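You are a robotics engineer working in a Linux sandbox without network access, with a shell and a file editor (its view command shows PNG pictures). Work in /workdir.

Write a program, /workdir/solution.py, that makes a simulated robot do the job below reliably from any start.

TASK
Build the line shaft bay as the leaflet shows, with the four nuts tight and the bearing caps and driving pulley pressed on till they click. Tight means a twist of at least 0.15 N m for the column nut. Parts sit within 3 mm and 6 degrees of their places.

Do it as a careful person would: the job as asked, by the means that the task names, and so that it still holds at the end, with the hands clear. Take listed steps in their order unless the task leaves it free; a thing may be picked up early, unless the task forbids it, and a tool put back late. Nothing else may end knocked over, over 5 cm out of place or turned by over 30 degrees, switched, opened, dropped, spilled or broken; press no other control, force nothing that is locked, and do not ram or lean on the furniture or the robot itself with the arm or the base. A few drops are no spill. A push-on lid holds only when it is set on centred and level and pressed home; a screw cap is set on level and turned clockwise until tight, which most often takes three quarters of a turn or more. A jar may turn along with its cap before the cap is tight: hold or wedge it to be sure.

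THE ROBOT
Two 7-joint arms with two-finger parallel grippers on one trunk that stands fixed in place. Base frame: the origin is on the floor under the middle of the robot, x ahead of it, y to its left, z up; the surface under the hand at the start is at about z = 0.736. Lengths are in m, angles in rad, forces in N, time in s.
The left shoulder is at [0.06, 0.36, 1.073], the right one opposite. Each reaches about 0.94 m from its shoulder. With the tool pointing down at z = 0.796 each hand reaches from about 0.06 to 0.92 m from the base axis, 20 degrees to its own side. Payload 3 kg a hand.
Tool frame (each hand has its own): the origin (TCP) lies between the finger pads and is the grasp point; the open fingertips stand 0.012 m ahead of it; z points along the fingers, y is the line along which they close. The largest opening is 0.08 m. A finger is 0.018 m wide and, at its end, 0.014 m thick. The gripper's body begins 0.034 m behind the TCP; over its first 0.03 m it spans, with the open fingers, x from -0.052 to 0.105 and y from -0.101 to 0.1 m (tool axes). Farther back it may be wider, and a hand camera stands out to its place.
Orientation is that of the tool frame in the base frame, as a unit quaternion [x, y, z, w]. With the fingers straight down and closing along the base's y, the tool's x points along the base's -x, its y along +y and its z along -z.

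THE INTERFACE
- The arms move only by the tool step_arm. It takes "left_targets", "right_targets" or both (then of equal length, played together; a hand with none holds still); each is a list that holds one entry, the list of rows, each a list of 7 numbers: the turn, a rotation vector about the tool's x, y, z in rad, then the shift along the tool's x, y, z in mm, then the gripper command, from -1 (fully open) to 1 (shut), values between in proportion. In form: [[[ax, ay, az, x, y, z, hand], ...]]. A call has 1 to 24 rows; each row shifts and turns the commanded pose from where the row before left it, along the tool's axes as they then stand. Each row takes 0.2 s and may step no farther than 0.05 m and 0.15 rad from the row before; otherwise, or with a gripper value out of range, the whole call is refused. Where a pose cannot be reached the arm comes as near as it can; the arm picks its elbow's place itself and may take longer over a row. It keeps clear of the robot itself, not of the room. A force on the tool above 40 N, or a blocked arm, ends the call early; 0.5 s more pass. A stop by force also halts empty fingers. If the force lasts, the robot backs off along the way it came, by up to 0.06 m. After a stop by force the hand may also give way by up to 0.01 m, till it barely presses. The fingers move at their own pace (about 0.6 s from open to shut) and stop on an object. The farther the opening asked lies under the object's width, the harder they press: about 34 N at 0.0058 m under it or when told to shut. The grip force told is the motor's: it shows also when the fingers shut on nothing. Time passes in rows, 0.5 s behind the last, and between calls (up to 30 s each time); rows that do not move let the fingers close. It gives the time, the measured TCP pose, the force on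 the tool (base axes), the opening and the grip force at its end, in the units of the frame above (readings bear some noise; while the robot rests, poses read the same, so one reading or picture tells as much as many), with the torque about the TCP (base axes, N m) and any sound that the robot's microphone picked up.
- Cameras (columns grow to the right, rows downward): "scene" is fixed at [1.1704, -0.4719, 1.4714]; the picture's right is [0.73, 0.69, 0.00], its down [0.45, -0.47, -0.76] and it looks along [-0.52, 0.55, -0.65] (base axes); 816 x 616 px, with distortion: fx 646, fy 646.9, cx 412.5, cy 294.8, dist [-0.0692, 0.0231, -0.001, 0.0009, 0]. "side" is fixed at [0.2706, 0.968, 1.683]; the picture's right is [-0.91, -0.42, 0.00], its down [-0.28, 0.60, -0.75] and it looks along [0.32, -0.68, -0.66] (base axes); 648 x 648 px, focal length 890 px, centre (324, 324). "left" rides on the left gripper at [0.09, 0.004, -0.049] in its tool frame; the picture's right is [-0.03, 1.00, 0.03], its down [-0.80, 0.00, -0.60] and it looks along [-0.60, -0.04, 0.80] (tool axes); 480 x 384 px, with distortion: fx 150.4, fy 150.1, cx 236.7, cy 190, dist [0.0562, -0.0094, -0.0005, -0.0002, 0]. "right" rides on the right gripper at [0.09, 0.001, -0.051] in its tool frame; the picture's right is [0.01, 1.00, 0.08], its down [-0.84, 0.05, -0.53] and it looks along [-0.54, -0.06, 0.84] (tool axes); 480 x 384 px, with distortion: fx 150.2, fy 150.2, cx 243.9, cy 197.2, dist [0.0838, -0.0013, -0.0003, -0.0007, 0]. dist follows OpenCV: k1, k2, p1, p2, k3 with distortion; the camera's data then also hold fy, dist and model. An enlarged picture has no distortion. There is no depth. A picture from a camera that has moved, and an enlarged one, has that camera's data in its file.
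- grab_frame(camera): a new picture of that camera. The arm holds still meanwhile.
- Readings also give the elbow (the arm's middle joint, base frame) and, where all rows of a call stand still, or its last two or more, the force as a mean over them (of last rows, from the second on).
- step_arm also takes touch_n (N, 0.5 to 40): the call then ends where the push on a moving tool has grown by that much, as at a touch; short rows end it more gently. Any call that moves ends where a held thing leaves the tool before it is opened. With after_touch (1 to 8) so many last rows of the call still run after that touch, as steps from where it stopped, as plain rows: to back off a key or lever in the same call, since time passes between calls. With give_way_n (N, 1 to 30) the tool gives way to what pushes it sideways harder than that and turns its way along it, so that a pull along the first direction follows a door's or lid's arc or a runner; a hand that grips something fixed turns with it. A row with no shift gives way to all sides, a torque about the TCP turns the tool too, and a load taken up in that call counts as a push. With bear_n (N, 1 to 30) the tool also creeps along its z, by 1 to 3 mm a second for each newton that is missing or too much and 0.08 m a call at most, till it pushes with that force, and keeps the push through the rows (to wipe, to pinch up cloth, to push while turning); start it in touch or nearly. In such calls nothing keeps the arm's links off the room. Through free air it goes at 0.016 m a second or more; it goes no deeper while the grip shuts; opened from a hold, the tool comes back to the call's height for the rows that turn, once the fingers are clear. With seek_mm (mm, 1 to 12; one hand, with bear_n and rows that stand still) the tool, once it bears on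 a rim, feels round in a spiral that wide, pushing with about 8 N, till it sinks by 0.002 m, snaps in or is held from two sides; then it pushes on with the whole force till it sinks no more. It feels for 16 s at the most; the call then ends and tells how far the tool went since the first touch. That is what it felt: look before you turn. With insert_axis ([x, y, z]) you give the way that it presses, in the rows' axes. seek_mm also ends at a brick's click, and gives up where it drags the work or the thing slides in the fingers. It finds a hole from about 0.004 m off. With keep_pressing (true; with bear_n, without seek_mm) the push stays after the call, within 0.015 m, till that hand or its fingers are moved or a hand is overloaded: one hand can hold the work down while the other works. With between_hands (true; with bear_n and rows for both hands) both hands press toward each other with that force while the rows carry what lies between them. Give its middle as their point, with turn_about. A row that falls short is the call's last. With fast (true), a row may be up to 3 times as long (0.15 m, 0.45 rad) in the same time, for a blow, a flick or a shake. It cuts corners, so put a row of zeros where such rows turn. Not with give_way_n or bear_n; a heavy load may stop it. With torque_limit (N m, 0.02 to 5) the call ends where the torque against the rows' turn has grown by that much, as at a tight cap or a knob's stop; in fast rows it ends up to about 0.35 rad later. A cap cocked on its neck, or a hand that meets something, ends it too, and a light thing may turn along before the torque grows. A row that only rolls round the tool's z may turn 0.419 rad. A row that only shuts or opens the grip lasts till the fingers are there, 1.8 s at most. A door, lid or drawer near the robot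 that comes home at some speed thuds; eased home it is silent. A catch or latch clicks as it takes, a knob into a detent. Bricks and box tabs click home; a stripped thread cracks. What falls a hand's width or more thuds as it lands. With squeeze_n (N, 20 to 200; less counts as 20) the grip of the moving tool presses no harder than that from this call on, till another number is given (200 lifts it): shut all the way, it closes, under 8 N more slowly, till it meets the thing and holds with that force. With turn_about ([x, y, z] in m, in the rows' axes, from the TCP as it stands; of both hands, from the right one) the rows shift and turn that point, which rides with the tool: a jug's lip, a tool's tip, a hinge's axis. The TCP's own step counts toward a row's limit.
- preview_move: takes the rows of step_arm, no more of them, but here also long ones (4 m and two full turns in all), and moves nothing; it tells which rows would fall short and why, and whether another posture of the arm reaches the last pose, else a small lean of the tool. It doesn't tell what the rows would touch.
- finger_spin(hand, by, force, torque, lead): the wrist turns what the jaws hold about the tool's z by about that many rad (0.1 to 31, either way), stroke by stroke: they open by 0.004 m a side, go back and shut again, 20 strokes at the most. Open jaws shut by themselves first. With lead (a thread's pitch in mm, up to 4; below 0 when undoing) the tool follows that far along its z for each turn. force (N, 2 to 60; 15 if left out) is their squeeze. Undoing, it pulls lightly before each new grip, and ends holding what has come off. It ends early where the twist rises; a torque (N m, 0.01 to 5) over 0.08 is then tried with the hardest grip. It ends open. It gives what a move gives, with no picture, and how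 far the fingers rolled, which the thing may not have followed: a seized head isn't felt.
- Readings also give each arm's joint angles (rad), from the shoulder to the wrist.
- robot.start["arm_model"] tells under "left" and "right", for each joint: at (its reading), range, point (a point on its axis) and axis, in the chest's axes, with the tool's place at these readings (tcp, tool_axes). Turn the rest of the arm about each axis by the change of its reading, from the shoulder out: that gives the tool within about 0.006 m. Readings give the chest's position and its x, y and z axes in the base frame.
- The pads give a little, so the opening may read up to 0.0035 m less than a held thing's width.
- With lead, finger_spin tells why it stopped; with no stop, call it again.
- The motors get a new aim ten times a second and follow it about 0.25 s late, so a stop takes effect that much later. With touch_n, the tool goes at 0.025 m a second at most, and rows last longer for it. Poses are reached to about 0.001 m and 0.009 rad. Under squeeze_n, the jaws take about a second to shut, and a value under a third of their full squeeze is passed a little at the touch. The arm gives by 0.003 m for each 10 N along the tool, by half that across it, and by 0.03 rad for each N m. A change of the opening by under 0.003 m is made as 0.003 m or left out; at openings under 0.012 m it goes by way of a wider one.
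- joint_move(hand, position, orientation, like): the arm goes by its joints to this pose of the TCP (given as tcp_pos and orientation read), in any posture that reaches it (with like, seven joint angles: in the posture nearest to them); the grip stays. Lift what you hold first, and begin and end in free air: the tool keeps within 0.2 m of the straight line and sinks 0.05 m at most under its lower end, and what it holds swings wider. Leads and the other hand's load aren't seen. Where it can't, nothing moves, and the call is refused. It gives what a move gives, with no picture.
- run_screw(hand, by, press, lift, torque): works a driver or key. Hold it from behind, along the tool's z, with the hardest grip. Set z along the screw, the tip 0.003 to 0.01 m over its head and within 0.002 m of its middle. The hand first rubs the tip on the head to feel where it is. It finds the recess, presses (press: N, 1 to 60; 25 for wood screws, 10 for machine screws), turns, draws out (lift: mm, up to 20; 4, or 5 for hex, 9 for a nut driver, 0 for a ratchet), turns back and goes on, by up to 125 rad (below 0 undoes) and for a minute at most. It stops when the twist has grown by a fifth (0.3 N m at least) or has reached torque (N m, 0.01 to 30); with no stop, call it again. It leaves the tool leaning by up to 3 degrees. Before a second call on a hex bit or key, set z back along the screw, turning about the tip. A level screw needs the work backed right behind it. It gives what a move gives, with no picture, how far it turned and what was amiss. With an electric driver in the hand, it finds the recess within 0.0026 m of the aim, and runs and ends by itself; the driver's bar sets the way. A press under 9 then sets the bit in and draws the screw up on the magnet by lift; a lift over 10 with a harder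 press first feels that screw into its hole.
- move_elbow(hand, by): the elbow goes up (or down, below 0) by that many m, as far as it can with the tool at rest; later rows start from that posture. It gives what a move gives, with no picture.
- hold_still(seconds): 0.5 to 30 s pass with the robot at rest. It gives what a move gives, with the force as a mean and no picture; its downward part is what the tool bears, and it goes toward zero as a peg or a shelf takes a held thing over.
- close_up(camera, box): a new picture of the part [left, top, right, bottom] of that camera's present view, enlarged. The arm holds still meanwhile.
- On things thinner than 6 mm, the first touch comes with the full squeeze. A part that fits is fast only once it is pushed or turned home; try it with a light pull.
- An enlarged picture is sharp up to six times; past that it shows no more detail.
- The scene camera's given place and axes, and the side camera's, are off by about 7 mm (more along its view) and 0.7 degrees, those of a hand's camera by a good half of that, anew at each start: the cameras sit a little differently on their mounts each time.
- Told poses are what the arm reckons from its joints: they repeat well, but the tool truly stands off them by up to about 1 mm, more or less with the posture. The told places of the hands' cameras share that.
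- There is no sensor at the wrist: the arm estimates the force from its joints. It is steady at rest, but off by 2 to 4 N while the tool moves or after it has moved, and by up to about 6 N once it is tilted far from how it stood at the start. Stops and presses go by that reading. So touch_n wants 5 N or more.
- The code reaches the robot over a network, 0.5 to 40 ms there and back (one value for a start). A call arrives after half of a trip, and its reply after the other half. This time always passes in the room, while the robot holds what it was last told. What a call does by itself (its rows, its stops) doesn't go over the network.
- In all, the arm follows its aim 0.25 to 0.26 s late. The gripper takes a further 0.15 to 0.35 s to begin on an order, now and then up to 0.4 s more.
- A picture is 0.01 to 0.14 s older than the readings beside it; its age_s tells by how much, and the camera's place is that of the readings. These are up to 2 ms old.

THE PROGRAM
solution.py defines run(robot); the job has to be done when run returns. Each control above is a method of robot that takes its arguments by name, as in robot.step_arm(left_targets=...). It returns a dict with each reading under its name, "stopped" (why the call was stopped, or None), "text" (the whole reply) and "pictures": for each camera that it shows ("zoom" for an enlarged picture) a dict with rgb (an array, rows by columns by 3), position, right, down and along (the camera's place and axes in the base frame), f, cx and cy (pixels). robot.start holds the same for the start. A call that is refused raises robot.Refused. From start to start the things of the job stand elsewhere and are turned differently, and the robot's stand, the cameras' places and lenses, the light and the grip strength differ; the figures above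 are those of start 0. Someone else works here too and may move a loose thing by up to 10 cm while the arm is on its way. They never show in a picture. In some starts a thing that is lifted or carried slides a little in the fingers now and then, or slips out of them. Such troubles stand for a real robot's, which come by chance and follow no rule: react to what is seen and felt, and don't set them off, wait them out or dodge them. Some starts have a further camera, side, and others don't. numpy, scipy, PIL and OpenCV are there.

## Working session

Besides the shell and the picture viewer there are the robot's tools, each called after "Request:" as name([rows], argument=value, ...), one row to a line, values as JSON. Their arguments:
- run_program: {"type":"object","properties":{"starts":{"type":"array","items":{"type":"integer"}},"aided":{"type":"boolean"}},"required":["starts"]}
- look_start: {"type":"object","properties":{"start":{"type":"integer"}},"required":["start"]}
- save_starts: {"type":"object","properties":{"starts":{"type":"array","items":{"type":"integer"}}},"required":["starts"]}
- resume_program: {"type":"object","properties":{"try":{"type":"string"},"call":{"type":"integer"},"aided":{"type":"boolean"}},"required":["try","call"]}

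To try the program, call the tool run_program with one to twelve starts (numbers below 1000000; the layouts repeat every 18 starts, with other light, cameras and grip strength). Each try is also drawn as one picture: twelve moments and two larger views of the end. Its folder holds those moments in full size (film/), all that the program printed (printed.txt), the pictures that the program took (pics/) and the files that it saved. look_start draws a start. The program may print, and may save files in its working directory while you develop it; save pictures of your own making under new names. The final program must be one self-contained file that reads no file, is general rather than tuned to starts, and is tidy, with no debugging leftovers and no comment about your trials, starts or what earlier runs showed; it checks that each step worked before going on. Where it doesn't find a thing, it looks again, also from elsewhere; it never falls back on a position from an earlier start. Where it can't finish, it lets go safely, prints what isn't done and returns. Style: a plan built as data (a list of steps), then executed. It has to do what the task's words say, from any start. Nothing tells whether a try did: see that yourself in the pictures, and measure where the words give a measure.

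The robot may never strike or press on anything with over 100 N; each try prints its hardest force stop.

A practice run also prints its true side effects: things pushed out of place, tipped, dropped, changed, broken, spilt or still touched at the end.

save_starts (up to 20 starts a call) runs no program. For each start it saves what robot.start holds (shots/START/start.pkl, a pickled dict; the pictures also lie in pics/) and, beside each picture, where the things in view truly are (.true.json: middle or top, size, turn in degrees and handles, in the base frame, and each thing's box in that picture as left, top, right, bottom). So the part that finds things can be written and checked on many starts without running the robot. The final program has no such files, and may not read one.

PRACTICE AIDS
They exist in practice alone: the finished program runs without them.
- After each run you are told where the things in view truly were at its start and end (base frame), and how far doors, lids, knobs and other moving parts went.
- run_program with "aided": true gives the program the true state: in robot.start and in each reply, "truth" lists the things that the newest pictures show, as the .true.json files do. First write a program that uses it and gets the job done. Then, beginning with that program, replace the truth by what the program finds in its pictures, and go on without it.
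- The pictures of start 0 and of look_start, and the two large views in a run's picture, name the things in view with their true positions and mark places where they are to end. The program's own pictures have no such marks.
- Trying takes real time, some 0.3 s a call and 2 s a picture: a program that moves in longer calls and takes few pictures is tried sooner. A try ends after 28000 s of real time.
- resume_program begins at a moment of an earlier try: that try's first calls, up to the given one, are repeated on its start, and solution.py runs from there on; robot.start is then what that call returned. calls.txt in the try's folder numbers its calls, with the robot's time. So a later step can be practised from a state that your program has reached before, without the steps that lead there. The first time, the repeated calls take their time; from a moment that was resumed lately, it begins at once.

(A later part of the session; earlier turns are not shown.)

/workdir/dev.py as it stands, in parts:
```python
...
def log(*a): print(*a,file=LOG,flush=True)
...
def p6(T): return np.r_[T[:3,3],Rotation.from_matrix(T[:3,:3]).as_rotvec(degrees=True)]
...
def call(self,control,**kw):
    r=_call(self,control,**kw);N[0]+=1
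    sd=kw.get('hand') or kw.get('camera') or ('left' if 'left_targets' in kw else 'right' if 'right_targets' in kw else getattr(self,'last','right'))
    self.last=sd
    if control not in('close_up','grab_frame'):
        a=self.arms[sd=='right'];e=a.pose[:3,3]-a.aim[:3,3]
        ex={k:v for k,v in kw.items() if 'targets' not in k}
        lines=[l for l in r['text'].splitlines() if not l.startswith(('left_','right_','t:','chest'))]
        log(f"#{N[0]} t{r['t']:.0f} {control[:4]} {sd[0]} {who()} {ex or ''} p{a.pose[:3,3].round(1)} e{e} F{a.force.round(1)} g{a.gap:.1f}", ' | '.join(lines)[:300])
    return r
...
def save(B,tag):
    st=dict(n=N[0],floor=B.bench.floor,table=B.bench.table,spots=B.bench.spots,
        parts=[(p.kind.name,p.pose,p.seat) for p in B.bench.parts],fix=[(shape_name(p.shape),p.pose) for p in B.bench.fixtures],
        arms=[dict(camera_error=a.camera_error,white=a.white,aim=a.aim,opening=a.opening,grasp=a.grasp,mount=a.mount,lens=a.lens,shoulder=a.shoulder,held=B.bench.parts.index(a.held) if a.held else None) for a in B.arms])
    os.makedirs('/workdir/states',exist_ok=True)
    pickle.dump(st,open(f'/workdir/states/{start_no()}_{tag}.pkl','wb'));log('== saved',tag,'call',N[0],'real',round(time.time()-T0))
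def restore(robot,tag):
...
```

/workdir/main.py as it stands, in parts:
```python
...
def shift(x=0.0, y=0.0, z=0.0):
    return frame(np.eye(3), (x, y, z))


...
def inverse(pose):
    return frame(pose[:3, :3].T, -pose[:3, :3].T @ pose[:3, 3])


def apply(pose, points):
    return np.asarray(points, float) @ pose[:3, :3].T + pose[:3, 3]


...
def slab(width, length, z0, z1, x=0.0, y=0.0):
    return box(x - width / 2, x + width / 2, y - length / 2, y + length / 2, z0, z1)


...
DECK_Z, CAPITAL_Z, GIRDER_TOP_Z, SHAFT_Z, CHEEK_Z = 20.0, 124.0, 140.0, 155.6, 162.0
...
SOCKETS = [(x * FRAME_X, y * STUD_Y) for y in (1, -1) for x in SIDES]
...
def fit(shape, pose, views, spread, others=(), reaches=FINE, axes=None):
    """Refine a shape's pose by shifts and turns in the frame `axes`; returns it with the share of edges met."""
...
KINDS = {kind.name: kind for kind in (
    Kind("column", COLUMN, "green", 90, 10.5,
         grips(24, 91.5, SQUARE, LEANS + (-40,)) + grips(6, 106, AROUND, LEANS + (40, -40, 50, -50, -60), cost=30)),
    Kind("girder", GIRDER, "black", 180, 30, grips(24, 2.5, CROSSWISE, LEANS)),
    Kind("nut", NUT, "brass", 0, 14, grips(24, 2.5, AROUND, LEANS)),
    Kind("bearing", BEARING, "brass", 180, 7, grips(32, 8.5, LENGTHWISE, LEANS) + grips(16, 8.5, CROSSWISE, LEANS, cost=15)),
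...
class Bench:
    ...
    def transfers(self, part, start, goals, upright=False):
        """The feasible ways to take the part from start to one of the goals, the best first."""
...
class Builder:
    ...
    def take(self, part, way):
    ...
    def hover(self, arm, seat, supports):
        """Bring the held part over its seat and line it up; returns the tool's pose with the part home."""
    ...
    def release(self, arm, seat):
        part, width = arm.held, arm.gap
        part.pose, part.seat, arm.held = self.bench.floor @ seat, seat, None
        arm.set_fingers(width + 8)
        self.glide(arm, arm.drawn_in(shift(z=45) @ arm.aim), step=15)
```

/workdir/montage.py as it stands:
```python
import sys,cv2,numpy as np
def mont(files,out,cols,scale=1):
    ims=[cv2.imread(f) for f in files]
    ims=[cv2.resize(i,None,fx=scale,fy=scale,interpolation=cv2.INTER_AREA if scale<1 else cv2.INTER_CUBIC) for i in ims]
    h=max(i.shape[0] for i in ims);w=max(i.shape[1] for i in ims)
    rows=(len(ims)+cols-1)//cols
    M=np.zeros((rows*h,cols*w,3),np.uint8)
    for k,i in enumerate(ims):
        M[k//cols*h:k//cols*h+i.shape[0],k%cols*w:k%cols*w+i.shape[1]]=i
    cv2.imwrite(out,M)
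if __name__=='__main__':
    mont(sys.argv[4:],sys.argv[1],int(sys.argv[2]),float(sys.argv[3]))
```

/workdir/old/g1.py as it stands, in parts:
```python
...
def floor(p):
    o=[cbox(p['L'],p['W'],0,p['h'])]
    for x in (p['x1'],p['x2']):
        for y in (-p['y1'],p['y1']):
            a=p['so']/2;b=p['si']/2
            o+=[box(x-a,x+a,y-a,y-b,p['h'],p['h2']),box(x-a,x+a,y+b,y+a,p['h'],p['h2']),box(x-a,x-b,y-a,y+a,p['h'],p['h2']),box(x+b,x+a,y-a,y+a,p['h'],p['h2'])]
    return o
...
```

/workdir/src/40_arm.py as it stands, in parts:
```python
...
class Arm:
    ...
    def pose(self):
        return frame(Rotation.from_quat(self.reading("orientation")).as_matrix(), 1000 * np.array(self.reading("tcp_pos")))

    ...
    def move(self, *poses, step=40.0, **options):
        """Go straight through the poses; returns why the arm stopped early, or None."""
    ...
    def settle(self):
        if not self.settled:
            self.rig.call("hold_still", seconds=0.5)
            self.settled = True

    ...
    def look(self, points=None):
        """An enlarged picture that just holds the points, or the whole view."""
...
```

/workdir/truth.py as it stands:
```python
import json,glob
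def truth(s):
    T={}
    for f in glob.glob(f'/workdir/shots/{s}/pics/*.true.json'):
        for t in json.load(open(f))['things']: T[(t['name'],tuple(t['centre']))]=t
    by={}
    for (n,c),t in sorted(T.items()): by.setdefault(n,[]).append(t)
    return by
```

```bash
cd /workdir && wc -l runs/009_start16/log.txt; grep -n "==\|>>\|left over\|^left\|^right" runs/009_start16/log.txt; awk '/>> column/{c++} c==1' runs/009_start16/log.txt | cut -c1-210
```

```text
286 runs/009_start16/log.txt
21:left [-1.47  0.36 11.81 -0.21 -0.15 -0.09] [718.9  -96.49 748.49  -0.    -0.   -92.62]
42:right [ 2.8  -3.68 -0.28 -0.3   0.26  0.18] [719.46 -96.94 748.88  -0.    -0.   -92.56]
43:== saved cal call 46 real 32
44:>> column [-75.  55.  20.] right cost 13 width 24 [   0.      0.    104.88 -122.05  122.05   10.68] [ 759. -298.  749.]
79:   left over [ 0.39 -0.24  7.2 ]
82:>> column [75. 55. 20.] right cost 33 width 24 [   0.      0.    106.39 -110.4   110.4    29.58] [ 892. -348.  749.]
122:   left over [0.1  0.38 0.12]
125:>> column [-75. -55.  20.] left cost 22 width 24 [   0.      0.    104.88 -122.05  122.05   10.68] [857. 185. 749.]
166:   left over [ 0.29 -0.37  0.86]
169:>> column [ 75. -55.  20.] left cost 25 width 24 [   0.      0.    105.85 -116.4   116.4    20.53] [861. 118. 749.]
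205:   left over [-0.15  0.29  0.75]
208:== saved cols call 194 real 146
209:>> girder [-75.   0. 124.] left cost 2 width 24 [   0.      0.     14.5  -127.28  127.28    0.  ] [768. 341. 749.]
242:   left over [ 0.19 -0.29 -1.07]
245:>> girder [ 75.   0. 124.] left cost 55 width 24 [   0.      0.     16.85 -116.4  -116.4   -20.53] [767. 234. 749.]
283:   left over [-0.29 -0.23  0.05]
286:== saved girders call 267 real 206
>> column [-75.  55.  20.] right cost 13 width 24 [   0.      0.    104.88 -122.05  122.05   10.68] [ 759. -298.  749.]
#47 t57 step r go<travel<take  p[ 758.2 -297.5  968.6] e[-0.8   0.5   0.11] F[ 1.9  0.6 -1.6] g80.0 right joints allow a turn about the tool's z of: [2.094, -4.538]
#48 t58 step r go<travel<take  p[ 758.6 -297.3  933.4] e[-0.4   0.7  -0.48] F[ 0.9  0.4 -0.4] g80.0 right joints allow a turn about the tool's z of: [2.094, -4.538]
#49 t59 step r set_fingers<take<put  p[ 758.4 -297.3  933.5] e[-0.6   0.7  -0.38] F[ 1.3  0.4 -0.2] g46.0 right joints allow a turn about the tool's z of: [2.094, -4.538]
#50 t60 hold r look<sight<take {'seconds': 0.5} p[ 758.4 -297.3  933.5] e[-0.6   0.7  -0.38] F[ 1.2  0.5 -0.4] g46.0 
   fit9 sight<take<put COLUMN met 0.75 len 381 x [ 0.12 -0.3  -0.19  0.    0.    0.49]
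   fit10 sight<take<put COLUMN met 0.75 len 381 x [ 0.12 -0.29 -0.2   0.    0.   -2.41]
   fit11 sight<take<put COLUMN met 0.75 len 381 x [ 0.11 -0.3  -0.2   0.    0.    3.37]
#52 t61 step r take<put<run  p[ 758.4 -298.8  889.5] e[-0.72  0.49  0.82] F[ 0.8 -1.   1.2] g46.0 right joints allow a turn about the tool's z of: [2.094, -4.538]
#53 t62 hold r look<sight<take {'seconds': 0.5} p[ 758.2 -298.8  889. ] e[-0.92  0.49  0.32] F[ 1.5 -0.9  0.8] g46.0 
   fit12 sight<take<put COLUMN met 0.74 len 776 x [-0.03 -0.04  0.23  0.    0.   -0.14]
#55 t64 step r arrive<take<put  p[ 759.1 -299.5  853.7] e[-1.    0.31  0.11] F[ 1.4  1.1 -2. ] g46.0 right joints allow a turn about the tool's z of: [2.094, -4.538]
#56 t65 hold r arrive<take<put {'seconds': 0.5} p[ 759.1 -299.5  853.6] e[-1.    0.31  0.01] F[ 1.3  1.1 -1.9] g46.0 
#57 t67 step r set_fingers<take<put  p[ 759.1 -299.5  853.6] e[-1.    0.31  0.01] F[ 1.4  0.8 -1.8] g23.5 right joints allow a turn about the tool's z of: [2.094, -4.538]
#58 t68 hold r take<put<run {'seconds': 0.5} p[ 759.1 -299.5  853.6] e[-1.    0.31  0.01] F[ 1.4  0.8 -2. ] g23.5 
#59 t68 step r take<put<run  p[ 758.5 -299.6  873.4] e[-1.6   0.21 -0.19] F[ 0.7  0.5 -2. ] g23.5 right joints allow a turn about the tool's z of: [2.094, -4.538]
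#60 t70 hold r sight_held<take<put {'seconds': 0.5} p[ 758.7 -299.6  873.5] e[-1.4   0.21 -0.09] F[ 0.8  0.3 -1.8] g23.5 
   fit13 sight_held<take<put COLUMN met 0.63 len 376 x [-0.72 -0.22  0.11 -0.17  0.1   0.1 ]
#62 t71 step r go<travel<hover  p[ 759.6 -300.3  938.4] e[-0.5  -0.49 -0.53] F[ 0.9  2.4 -2.8] g23.5 right joints allow a turn about the tool's z of: [2.094, -4.538]
#63 t74 step r go<travel<hover  p[777.3 -25.1 938.8] e[-0.39  0.04 -0.13] F[ 0.7  1.7 -3.3] g23.5 right joints allow a turn about the tool's z of: [3.316, -2.793]
#64 t75 hold r look<sight_seat<hover {'seconds': 0.5} p[777.4 -25.3 939.1] e[-0.29 -0.16  0.17] F[ 1.1  1.7 -3. ] g23.5 
   fit14 sight_seat<hover<put DECK met 0.85 len 500 x [0.83 0.27 0.41 0.   0.   0.12]
#66 t76 step r hover<put<run  p[777.5 -25.7 894.5] e[-0.27  0.17  0.16] F[ 1.5  0.4 -2.7] g23.5 right joints allow a turn about the tool's z of: [3.316, -2.793]
#67 t77 hold r sight_held<hover<put {'seconds': 0.5} p[777.5 -25.8 894.7] e[-0.27  0.07  0.36] F[ 1.5  0.3 -3. ] g23.5 
   fit15 sight_held<hover<put COLUMN met 0.67 len 375 x [ 1.74 -0.26  0.14  0.37 -1.95 -0.45]
   fit16 sight_seat<hover<put DECK met 0.84 len 918 x [0.88 0.33 0.38 0.   0.   0.07]
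#70 t78 step r arrive<hover<put  p[777.  -25.4 886.2] e[-0.96 -1.05 -0.13] F[ 0.   0.6 -1.5] g23.5 right joints allow a turn about the tool's z of: [3.316, -2.793]
#71 t80 hold r arrive<hover<put {'seconds': 0.5} p[776.8 -25.  886.2] e[-1.16 -0.65 -0.13] F[ 0.1  0.9 -1.7] g23.5 
#72 t80 step r arrive<hover<put  p[777.7 -23.7 887.2] e[-1.17 -0.09  0.37] F[ 0.3  0.6 -1.9] g23.5 right joints allow a turn about the tool's z of: [3.316, -2.793]
#73 t81 hold r arrive<hover<put {'seconds': 0.5} p[777.8 -23.9 887.3] e[-1.07 -0.29  0.47] F[ 0.5  0.6 -1.9] g23.5 
#74 t82 step r arrive<hover<put  p[777.7 -23.9 887. ] e[-1.08  0.07  0.77] F[ 0.9  1.1 -2.9] g23.5 right joints allow a turn about the tool's z of: [3.316, -2.793]
#75 t83 hold r arrive<hover<put {'seconds': 0.5} p[777.6 -24.  886.7] e[-1.18 -0.03  0.47] F[ 0.7  1.  -2.7] g23.5 
#76 t84 step r arrive<hover<put  p[777.8 -23.9 886.1] e[-1.08  0.32 -0.13] F[ 0.2  0.9 -2.5] g23.5 right joints allow a turn about the tool's z of: [3.316, -2.793]
#77 t85 step r put<run<_run_code {'touch_n': 7} p[778.  -24.3 880.3] e[-0.88 -0.08  8.07] F[ 0.   0.3 -3.6] g23.5 right joints allow a turn about the tool's z of: [3.316, -2.793] | stopped in row 5 (right hand)
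#78 t86 hold r put<run<_run_code {'seconds': 0.5} p[778.1 -24.5 881.4] e[ 0.1 -0.2  1.1] F[ 0.7  1.4 -2.5] g23.5 
   left over [ 0.39 -0.24  7.2 ]
#79 t88 step r set_fingers<release<run  p[778.1 -24.6 881.4] e[ 0.1 -0.3  1.1] F[ 0.9  1.7 -1.7] g31.5 right joints allow a turn about the tool's z of: [3.316, -2.793]
#80 t89 step r release<run<_run_code  p[778.  -24.7 925.7] e[ 0.  -0.4  0.4] F[-0.1  0.4 -0.2] g31.5 right joints allow a turn about the tool's z of: [3.316, -2.793]
```

View /workdir/runs/009_start16/film.png

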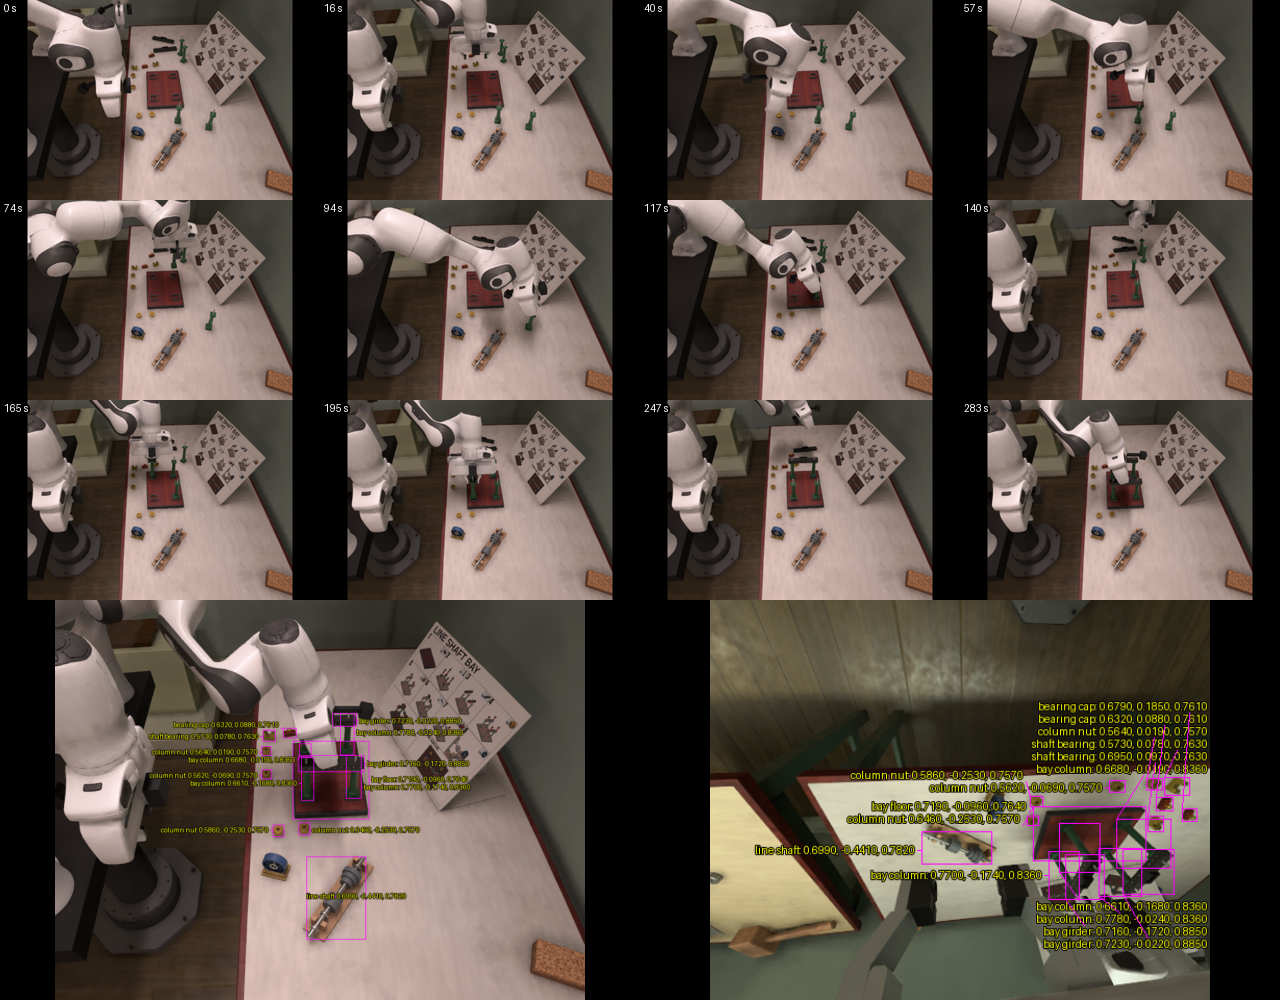

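```bash
cd /workdir && sed -i "s/if not l.startswith(('left_','right_','t:','chest'))/if not l.startswith(('left_','right_','t:','chest')) and 'joints allow' not in l/" dev.py && grep "sight_held\|sight_seat\|touch_n\|left over" runs/009_start16/log.txt | grep -v hold | sed 's/[a-z]* joints allow[^|]*//' | cut -c1-170; cd runs/009_start16/ov; python /workdir/montage.py /workdir/v/a.png 2 1 013.png 015.png; python - <<'EOF'
import cv2,glob,numpy as np,re
L=open('../log.txt').read()
n=[int(x) for x in re.findall(r'fit(\d+) sight_held',L)]
m=[int(x) for x in re.findall(r'fit(\d+) sight_seat',L)]
ims=[cv2.imread(f'{k:03d}.png') for k in (n[0],n[1],n[-4],n[-3],n[-1])]
g=cv2.imread(f'{m[-1]:03d}.png')
cv2.imwrite('/workdir/v/a.png',np.vstack([np.hstack(ims[:3]),np.hstack([ims[4],g[:,960:]])]))
EOF
```

```text
   fit13 sight_held<take<put COLUMN met 0.63 len 376 x [-0.72 -0.22  0.11 -0.17  0.1   0.1 ]
   fit14 sight_seat<hover<put DECK met 0.85 len 500 x [0.83 0.27 0.41 0.   0.   0.12]
   fit15 sight_held<hover<put COLUMN met 0.67 len 375 x [ 1.74 -0.26  0.14  0.37 -1.95 -0.45]
   fit16 sight_seat<hover<put DECK met 0.84 len 918 x [0.88 0.33 0.38 0.   0.   0.07]
#77 t85 step r put<run<_run_code {'touch_n': 7} p[778.  -24.3 880.3] e[-0.88 -0.08  8.07] F[ 0.   0.3 -3.6] g23.5 | stopped in row 5 (right hand): the force on the tool c
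   left over [ 0.39 -0.24  7.2 ]
   fit21 sight_held<take<put COLUMN met 0.74 len 385 x [ 0.   -0.14 -0.23  0.11  0.1  -0.33]
   fit22 sight_seat<hover<put DECK met 0.76 len 426 x [ 0.8  -0.15  0.3   0.    0.    0.01]
   fit23 sight_held<hover<put COLUMN met 0.64 len 389 x [-0.03 -0.15  0.21  0.   -0.15 -0.  ]
   fit24 sight_seat<hover<put DECK met 0.76 len 698 x [ 0.81 -0.13  0.12  0.    0.   -0.05]
#116 t124 step r put<run<_run_code {'touch_n': 7} p[ 771.5 -174.5  875.6] e[ 0.12 -0.09  1.31] F[0.3 0.9 2. ] g23.6 
   left over [0.1  0.38 0.12]
   fit29 sight_held<take<put COLUMN met 0.64 len 373 x [ 0.02 -0.08 -0.24 -0.3  -0.24  0.06]
   fit30 sight_seat<hover<put DECK met 0.59 len 728 x [-0.84 -0.67 -0.83  0.    0.   -0.09]
   fit31 sight_held<hover<put COLUMN met 0.70 len 376 x [-0.01 -0.02  0.08 -0.06  0.37 -0.14]
   fit32 sight_seat<hover<put DECK met 0.62 len 1338 x [-0.9  -0.62 -0.74  0.    0.   -0.1 ]
#156 t167 step l put<run<_run_code {'touch_n': 7} p[667.8 -18.9 873.7] e[-1.1  -1.27  1.75] F[-3.3  0.3  5.5] g23.6 
   left over [ 0.29 -0.37  0.86]
   fit37 sight_held<take<put COLUMN met 0.67 len 378 x [-0.2  -0.39 -0.25 -0.06  0.14  0.23]
   fit38 sight_seat<hover<put DECK met 0.60 len 394 x [-0.17 -0.25 -0.85  0.    0.   -0.16]
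   fit39 sight_held<hover<put COLUMN met 0.70 len 381 x [ 0.04 -0.22 -0.37  0.09  0.01  0.03]
   fit40 sight_seat<hover<put DECK met 0.64 len 667 x [-0.4  -0.32 -0.52  0.    0.   -0.3 ]
#191 t202 step l put<run<_run_code {'touch_n': 7} p[ 660.6 -168.7  874.1] e[-1.71 -0.1   1.21] F[-2.2  3.5  6.2] g23.6 
   left over [-0.15  0.29  0.75]
   fit45 sight_held<take<put GIRDER met 0.71 len 239 x [-0.19 -0.04 -0.21 -0.    0.12  0.02]
   fit46 sight_seat<hover<put COLUMN met 0.67 len 162 x [-0.36 -0.36  0.07  0.    0.    0.18]
   fit47 sight_held<hover<put GIRDER met 0.77 len 239 x [ 0.03 -0.27 -0.02  0.02 -0.02 -0.07]
   fit48 sight_seat<hover<put COLUMN met 0.57 len 258 x [-0.29 -0.36  0.82  0.    0.    0.15]
#225 t238 step l put<run<_run_code {'touch_n': 7} p[722.5 -21.8 886.9] e[-0.88 -1.01 -0.83] F[-1.7  1.7  0.2] g23.8 
   left over [ 0.19 -0.29 -1.07]
   fit53 sight_held<take<put GIRDER met 0.81 len 180 x [ 0.06 -0.15 -0.01  0.02  0.19 -0.08]
   fit54 sight_seat<hover<put COLUMN met 0.00 len 0 x [0. 0. 0. 0. 0. 0.]
   fit55 sight_held<hover<put GIRDER met 0.69 len 180 x [-0.5  -0.2  -0.08  0.02  0.03 -0.12]
   fit56 sight_seat<hover<put COLUMN met 0.00 len 0 x [0. 0. 0. 0. 0. 0.]
#264 t280 step l put<run<_run_code {'touch_n': 7} p[ 716.5 -172.4  890.1] e[ 0.21 -0.57  0.63] F[1.  1.4 2.3] g23.6 
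   left over [-0.29 -0.23  0.05]
```

View /workdir/v/a.png

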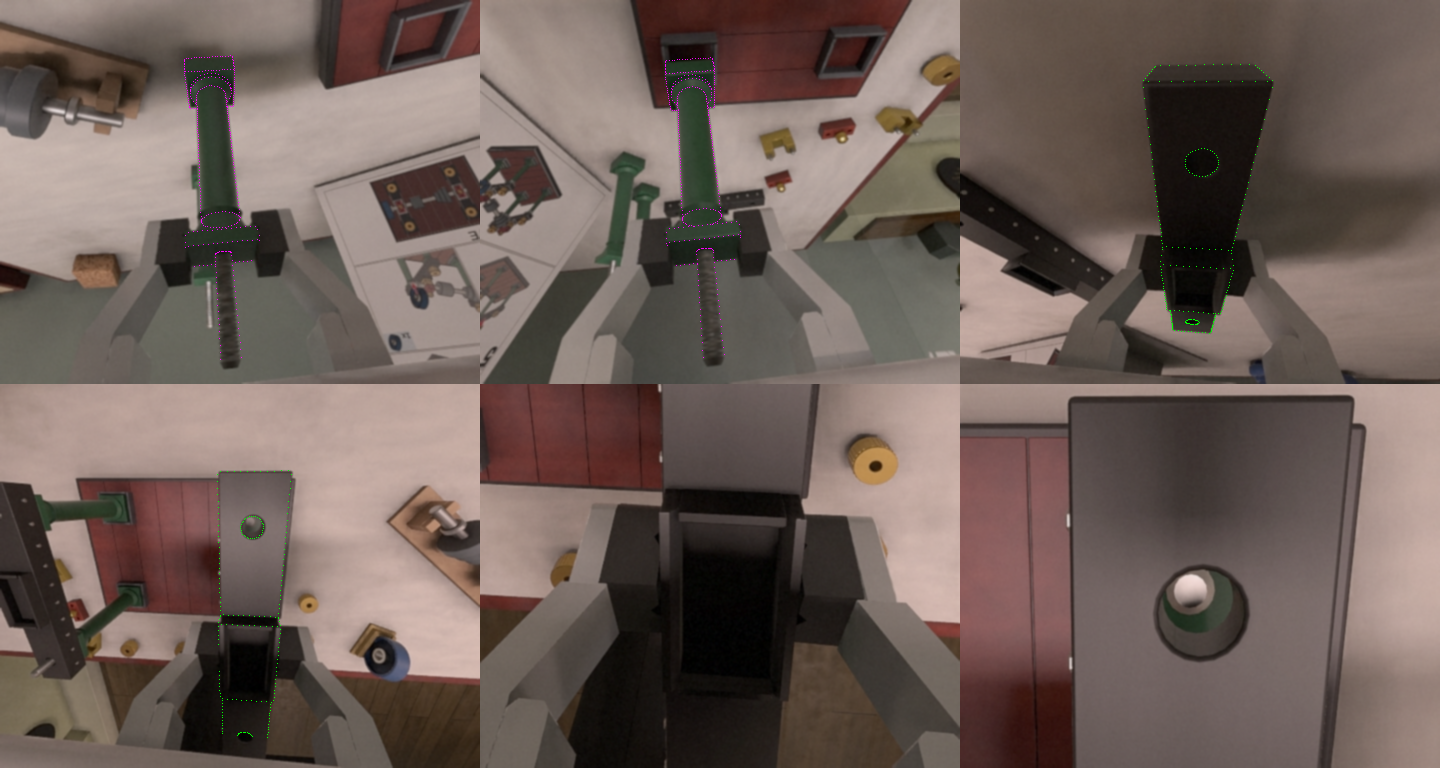

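```bash
cd /workdir && ls runs/009_start16/pics | head -5; ls runs/009_start16/pics | wc -l; python - <<'EOF'
import cv2,numpy as np
ims=[]
for k in (13,15,23):
    im=cv2.imread(f'/workdir/runs/009_start16/ov/{k:03d}.png')
    ims.append(cv2.resize((255*(im[30:290,140:300]/255)**.7).astype(np.uint8),None,fx=3,fy=3,interpolation=cv2.INTER_CUBIC))
cv2.imwrite('/workdir/v/a.png',np.hstack(ims))
EOF
cat > solution.py <<'EOF'
import sys
sys.path.insert(0,'/workdir')
from dev import *
def put(B,kind,seat,supports,upright=False):
    b=B.bench;K=KINDS[kind]
    goals=[b.floor@seat@S for S in K.symmetries]
    ways=[(w,p) for p in b.parts if p.kind is K and p.seat is None for w in itertools.islice(b.transfers(p,p.pose,goals,upright),1)]
    w,p=min(ways,key=lambda e:e[0].cost)
    log('>>',kind,seat[:3,3],w.arm.side,'cost',round(w.cost),'width',w.grip.width,p6(w.grip.pose),p.pose[:3,3])
    seat2=inverse(b.floor)@w.goal
    B.take(p,w);home=B.hover(w.arm,seat2,supports);a=w.arm
    a.move(shift(z=-K.depth-3.5)@a.aim,step=3,touch_n=7);a.settle()
    log('   left over',(a.pose-home)[:3,3])
    return a,p,seat2,home
def run(robot):
    B=restore(robot,'girders');b=B.bench
    for x,y in SOCKETS[::-1]:
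        a,p,seat,home=put(B,'nut',shift(x,y,GIRDER_TOP_Z),[p for p in b.parts if p.seat is not None and np.hypot(p.seat[0,3]-x,p.seat[1,3]-y)<60],True)
        a.look(apply(a.pose,slab(50,50,-15,25)))
        for k in range(6):
            r=B.rig.call('finger_spin',hand=a.side,by=31 if x<0 else 12,force=20,torque=.22,lead=1.0);a.aim=a.pose
            log('   left over',(a.pose-home)[:3,3],r['stopped'],[k for k in r if not k.startswith(('left','right'))])
            a.settled=False;a.look(apply(a.pose,slab(50,50,-15,25)))
            if k==0: log(r['text'])
            if r['stopped'] or 'twist' in r['text']: break
        B.release(a,seat)
        if x<0: break
    save(B,'nuts2')
EOF
```

```text
000_left.json
000_left.png
000_right.json
000_right.png
000_scene.json
116
```

View /workdir/v/a.png

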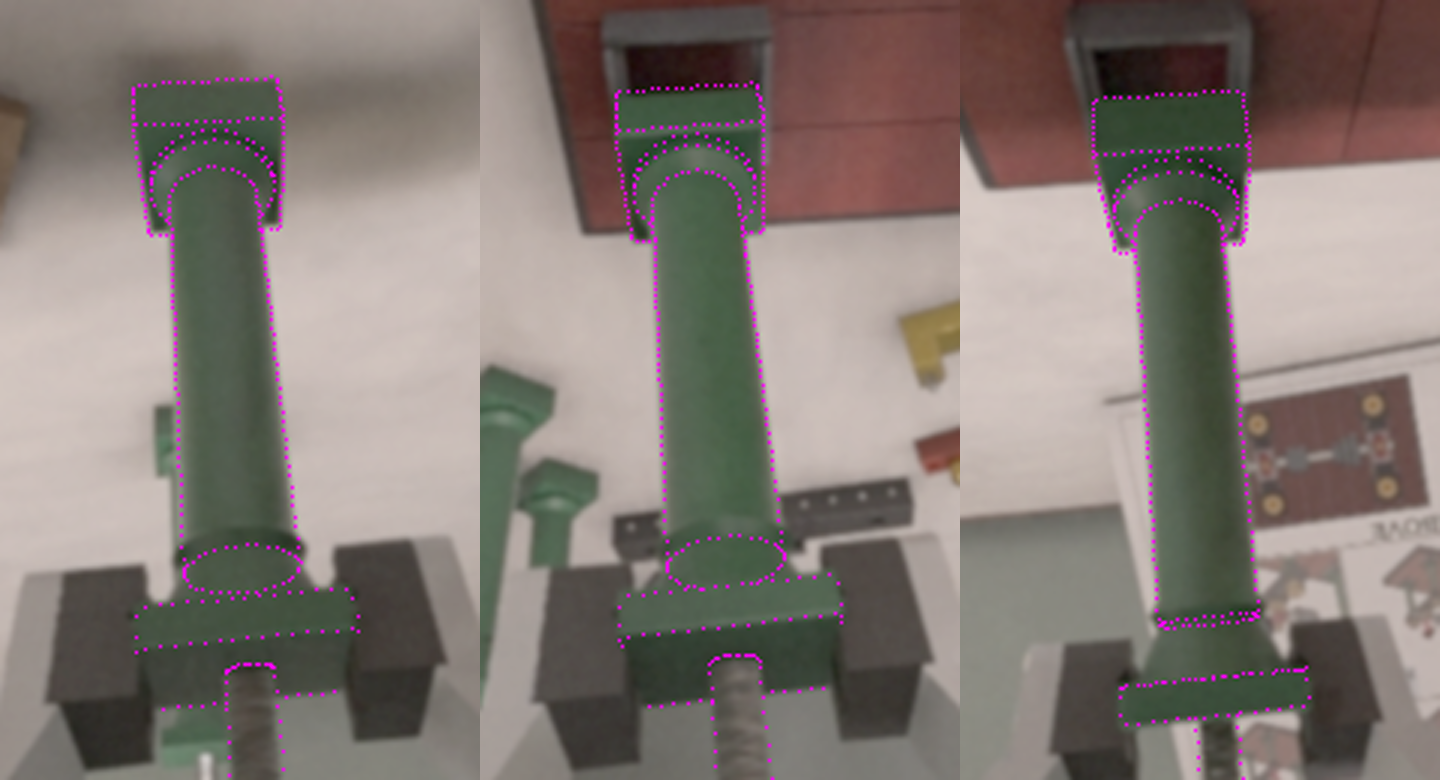

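Request:
resume_program(try="009_start16", call=267)

```text
start 16: the program ran to its end; ended at 704 s after 102 calls; force stops 0; side effects: none; picture: runs/010_start16/film.png
truly, at the start (base frame, m): bay floor middle [0.719, -0.096, 0.764], turned -93.0 degrees; bay column middle [0.861, 0.118, 0.816], turned -135.0 degrees; bay column middle [0.857, 0.185, 0.816], turned -134.0 degrees; bay column middle [0.759, -0.298, 0.816], turned -106.0 degrees; bay column middle [0.892, -0.348, 0.816], turned -110.0 degrees; bay girder middle [0.767, 0.234, 0.76], turned -86.0 degrees; shaft bearing middle [0.695, 0.097, 0.763], turned -72.0 degrees; bay girder middle [0.768, 0.341, 0.76], turned -116.0 degrees; shaft bearing middle [0.573, 0.078, 0.763], turned 75.0 degrees; line shaft middle [0.699, -0.441, 0.781], turned 141.0 degrees; column nut middle [0.562, -0.069, 0.757], turned -131.0 degrees; column nut middle [0.564, 0.019, 0.757], turned -59.0 degrees; column nut middle [0.646, -0.253, 0.757], turned -109.0 degrees; column nut middle [0.586, -0.253, 0.757], turned -110.0 degrees; bearing cap middle [0.632, 0.088, 0.761], turned -82.0 degrees; bearing cap middle [0.679, 0.185, 0.761], turned 113.0 degrees
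truly, at the end (base frame, m): bay floor middle [0.719, -0.096, 0.764], turned -93.0 degrees; bay column middle [0.661, -0.169, 0.836], turned 176.0 degrees; bay column middle [0.668, -0.019, 0.836], turned 176.0 degrees; bay column middle [0.778, -0.024, 0.836], turned -2.0 degrees; bay column middle [0.771, -0.174, 0.836], turned -92.0 degrees; bay girder middle [0.716, -0.171, 0.885], turned -92.0 degrees; shaft bearing middle [0.695, 0.097, 0.763], turned -72.0 degrees; bay girder middle [0.723, -0.021, 0.885], turned -92.0 degrees; shaft bearing middle [0.573, 0.078, 0.763], turned 75.0 degrees; line shaft middle [0.699, -0.441, 0.782], turned 141.0 degrees; column nut middle [0.661, -0.169, 0.898], turned -151.0 degrees; column nut middle [0.564, 0.019, 0.757], turned -59.0 degrees; column nut middle [0.646, -0.253, 0.757], turned -109.0 degrees; column nut middle [0.668, -0.019, 0.898], turned -101.0 degrees; bearing cap middle [0.632, 0.088, 0.761], turned -82.0 degrees; bearing cap middle [0.679, 0.185, 0.761], turned 113.0 degrees
```

```bash
cd /workdir && grep -v "hold \|go<travel\|arrive\|fit.*sight<take" runs/010_start16/log.txt | cut -c1-420 | head -70
```

```text
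>> nut [ 75. -55. 140.] right cost 0 width 24 [   0.     0.    14.5 -180.     0.     0. ] [562. -69. 749.]
#273 t298 step r set_fingers<take<put  p[562.  -67.9 843.8] e[0.  1.1 0.3] F[ 2.5  1.1 -1.4] g45.6 
#276 t301 step r take<put<run  p[562.2 -68.7 799.5] e[-0.37  1.87  1.29] F[ 1.   1.1 -0.6] g45.6 
#281 t306 step r set_fingers<take<put  p[562.7 -71.1 763.4] e[-0.34  1.49  1.27] F[-0.9  0.8 -1. ] g23.4 
#283 t308 step r take<put<run  p[563.4 -70.7 783.4] e[0.36 1.89 1.27] F[ 0.6  1.9 -2.2] g23.4 
   fit3 sight_held<take<put NUT met 0.79 len 56 x [ 0.26 -0.06  0.1   0.02  1.36  0.  ]
   fit4 sight_seat<hover<put GIRDER met 0.50 len 688 x [ 0.9   0.66 -0.29  0.    0.   -0.54]
#291 t314 step r hover<put<run  p[ 660.6 -169.6  927.6] e[-0.45  0.17  0.41] F[ 0.7  1.8 -1. ] g23.4 
   fit5 sight_held<hover<put NUT met 0.74 len 59 x [-0.03 -0.07 -0.07  0.03  0.3  -0.  ]
   fit6 sight_seat<hover<put GIRDER met 0.50 len 1323 x [ 0.98  0.66 -0.16  0.    0.   -0.52]
#303 t324 step r put<run<_run_code {'touch_n': 7} p[ 660.8 -169.3  910.4] e[-0.46  0.67  9.25] F[ 0.6  2.  -1.3] g23.4 stopped in row 6 (right hand): the force on the tool changed by as much as was asked; the commanded pose now lies on the row's line, as far along as the tool got
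   left over [-0.21  0.54  7.16]
#306 t366 fing r run<_run_code<_run_module_as_main {'hand': 'right', 'by': 12, 'force': 20, 'torque': 0.22, 'lead': 1.0} p[ 660.4 -169.3  910. ] e[-0.4  0.  -0.4] F[ 0.9  1.6 -1.5] g37.5 fingers rolled: 12.008 | strokes: 5
   left over [-0.61  0.54  6.76] None ['stopped', 'text', 't', 'chest position', 'chest axes', 'fingers rolled', 'strokes', 'pictures']
t: 365.9
left_tcp_pos: [0.4008, 0.4295, 1.058]
left_orientation: [0.002, 1.0, -0.001, -0.004]
left_contact_force: [1.1, 3.4, 1.0]
left_mean force: [1.11, 3.09, 0.76]
left_moment: [-0.33, 0.08, 0.02]
left_finger_gap: 0.0317
left_gripper_force: 0.0
left_joint angles: [0.209, -0.661, -0.386, 2.681, -0.26, 1.107, 0.017]
left_elbow: [-0.0642, 0.4181, 1.3691]
right_tcp_pos: [0.6604, -0.1693, 0.91]
right_orientation: [0.799, 0.601, 0.012, 0.002]
right_contact_force: [0.9, 1.6, -1.5]
right_mean force: [0.83, 1.9, -1.31]
right_moment: [-0.04, 0.21, 0.1]
right_finger_gap: 0.0375
right_gripper_force: 0.0
right_joint angles: [0.744, 0.475, -0.468, 1.916, 0.298, 0.792, 1.967]
right_elbow: [0.24, -0.245, 1.3198]
chest position: [-0.0001, -0.0, 1.0729]
chest axes: [[1.0, 0.0, 0.0], [0.0, 1.0, 0.0], [0.0, 0.0, 1.0]]
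fingers rolled: 12.008
strokes: 5
#309 t417 fing r run<_run_code<_run_module_as_main {'hand': 'right', 'by': 12, 'force': 20, 'torque': 0.22, 'lead': 1.0} p[ 660.3 -169.5  909.5] e[-0.1 -0.2 -0.5] F[ 1.4  0.4 -1.9] g37.4 fingers rolled: 12.008 | strokes: 5
   left over [-0.71  0.34  6.26] None ['stopped', 'text', 't', 'chest position', 'chest axes', 'fingers rolled', 'strokes', 'pictures']
#312 t468 fing r run<_run_code<_run_module_as_main {'hand': 'right', 'by': 12, 'force': 20, 'torque': 0.22, 'lead': 1.0} p[ 659.6 -169.9  908.2] e[-0.7 -0.4 -1.3] F[ 2.7  0.6 -0.9] g36.9 fingers rolled: 12.008 | strokes: 5
   left over [-1.41 -0.06  4.96] None ['stopped', 'text', 't', 'chest position', 'chest axes', 'fingers rolled', 'strokes', 'pictures']
#315 t500 fing r run<_run_code<_run_module_as_main {'hand': 'right', 'by': 12, 'force': 20, 'torque': 0.22, 'lead': 1.0} p[ 659.3 -170.6  907.7] e[-0.3 -0.7 -0.5] F[ 0.6  0.6 -2. ] g35.7 fingers rolled: 1.937 | strokes: 4 | stopped: the twist at the wrist rose to the torque asked for
   left over [-1.71 -0.76  4.46] the twist at the wrist rose to the torque asked for ['stopped', 'text', 't', 'chest position', 'chest axes', 'fingers rolled', 'strokes', 'pictures']
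#318 t502 step r set_fingers<release<run  p[ 659.3 -170.6  907.7] e[0. 0. 0.] F[ 0.5  0.7 -2.2] g43.8 
#319 t504 step r release<run<_run_code  p[ 658.9 -170.1  952.4] e[-0.4  0.5 -0.3] F[ 0.5  0.6 -1.1] g43.8 
>> nut [-75. -55. 140.] right cost 1 width 24 [   0.      0.     14.5  -166.3    68.88    0.  ] [ 586. -253.  749.]
#322 t508 step r set_fingers<take<put  p[ 586.4 -253.   843.5] e[0.4 0.  0. ] F[ 3.1 -0.3 -2.4] g46.7 
#325 t510 step r take<put<run  p[ 586.2 -254.6  798.9] e[ 0.75 -0.38  0.61] F[ 0.   0.6 -1.4] g46.7 
#334 t519 step r set_fingers<take<put  p[ 586.  -254.4  763.5] e[ 1.13 -0.62  0.44] F[ 1.7  0.7 -0.9] g22.9 
#336 t521 step r take<put<run  p[ 585.7 -254.4  782.8] e[ 0.83 -0.62 -0.26] F[ 0.8 -0.2 -2.2] g22.9 
   fit9 sight_held<take<put NUT met 0.84 len 56 x [-0.38 -0.26  0.25  0.01 -0.36 -0.01]
   fit10 sight_seat<hover<put GIRDER met 0.53 len 686 x [ 0.02  0.31 -0.46  0.    0.   -0.01]
#344 t529 step r hover<put<run  p[667.1 -19.9 927.2] e[-0.87 -0.51 -0.21] F[ 0.6  1.3 -2.4] g22.9 
   fit11 sight_held<hover<put NUT met 0.72 len 56 x [-0.14  0.08  0.1  -0.05  0.55 -0.  ]
   fit12 sight_seat<hover<put GIRDER met 0.45 len 1278 x [-0.12  0.53 -0.6   0.    0.   -0.09]
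#356 t539 step r put<run<_run_code {'touch_n': 7} p[668.4 -18.8 910.3] e[-0.46  0.22  7.72] F[ 2.2 -0.1 -0.5] g22.9 stopped in row 6 (right hand): the force on the tool changed by as much as was asked; the commanded pose now lies on the row's line, as far along as the tool got
   left over [0.14 0.54 6.93]
#359 t603 fing r run<_run_code<_run_module_as_main {'hand': 'right', 'by': 31, 'force': 20, 'torque': 0.22, 'lead': 1.0} p[667.  -20.1 910.1] e[-1.4 -1.3 -0.2] F[ 0.1 -0.1 -2. ] g35.9 fingers rolled: 17.977 | strokes: 7
   left over [-1.26 -0.76  6.73] None ['stopped', 'text', 't', 'chest position', 'chest axes', 'fingers rolled', 'strokes', 'pictures']
t: 603.0
left_tcp_pos: [0.4003, 0.4297, 1.0581]
left_orientation: [0.002, 1.0, -0.001, -0.004]
left_contact_force: [-1.2, 2.3, 0.7]
left_mean force: [-1.08, 2.3, 0.6]
left_moment: [-0.26, -0.12, -0.06]
left_finger_gap: 0.0317
left_gripper_force: 0.1
left_joint angles: [0.204, -0.66, -0.382, 2.681, -0.258, 1.107, 0.014]
left_elbow: [-0.0643, 0.4168, 1.37]
right_tcp_pos: [0.667, -0.0201, 0.9101]
```

```bash
cd /workdir && grep "fing r\|left over" runs/010_start16/log.txt | tail -8| cut -c1-330 | sed "s/\['stopped.*//"; cd runs/010_start16/pics; ls *zoom*.png | wc -l; python - <<'EOF'
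import glob,sys
sys.path.insert(0,'/workdir')
from montage import mont
f=sorted(glob.glob('*zoom*.png'));print(f[0],f[-1])
mont([f[i] for i in (2,4,5,8,9,12,22,23,len(f)-1)],'/workdir/v/a.png',3,1)
EOF
```

```text
   left over [-1.71 -0.76  4.46] the twist at the wrist rose to the torque asked for 
   left over [0.14 0.54 6.93]
#359 t603 fing r run<_run_code<_run_module_as_main {'hand': 'right', 'by': 31, 'force': 20, 'torque': 0.22, 'lead': 1.0} p[667.  -20.1 910.1] e[-1.4 -1.3 -0.2] F[ 0.1 -0.1 -2. ] g35.9 fingers rolled: 17.977 | strokes: 7
   left over [-1.26 -0.76  6.73] None 
#362 t664 fing r run<_run_code<_run_module_as_main {'hand': 'right', 'by': 31, 'force': 20, 'torque': 0.22, 'lead': 1.0} p[666.9 -19.5 910. ] e[-0.1  0.6 -0.1] F[ 0.9  1.1 -1.3] g35.9 fingers rolled: 15.708 | strokes: 6
   left over [-1.36 -0.16  6.63] None 
#365 t700 fing r run<_run_code<_run_module_as_main {'hand': 'right', 'by': 31, 'force': 20, 'torque': 0.22, 'lead': 1.0} p[667.7 -19.5 910.4] e[0.8 0.  0.4] F[ 0.4  0.9 -2.2] g36.1 fingers rolled: 4.59 | strokes: 4 | stopped: the twist at the wrist rose to the torque asked for
   left over [-0.56 -0.16  7.03] the twist at the wrist rose to the torque asked for 
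25
312_zoom.png 414_zoom.png
```

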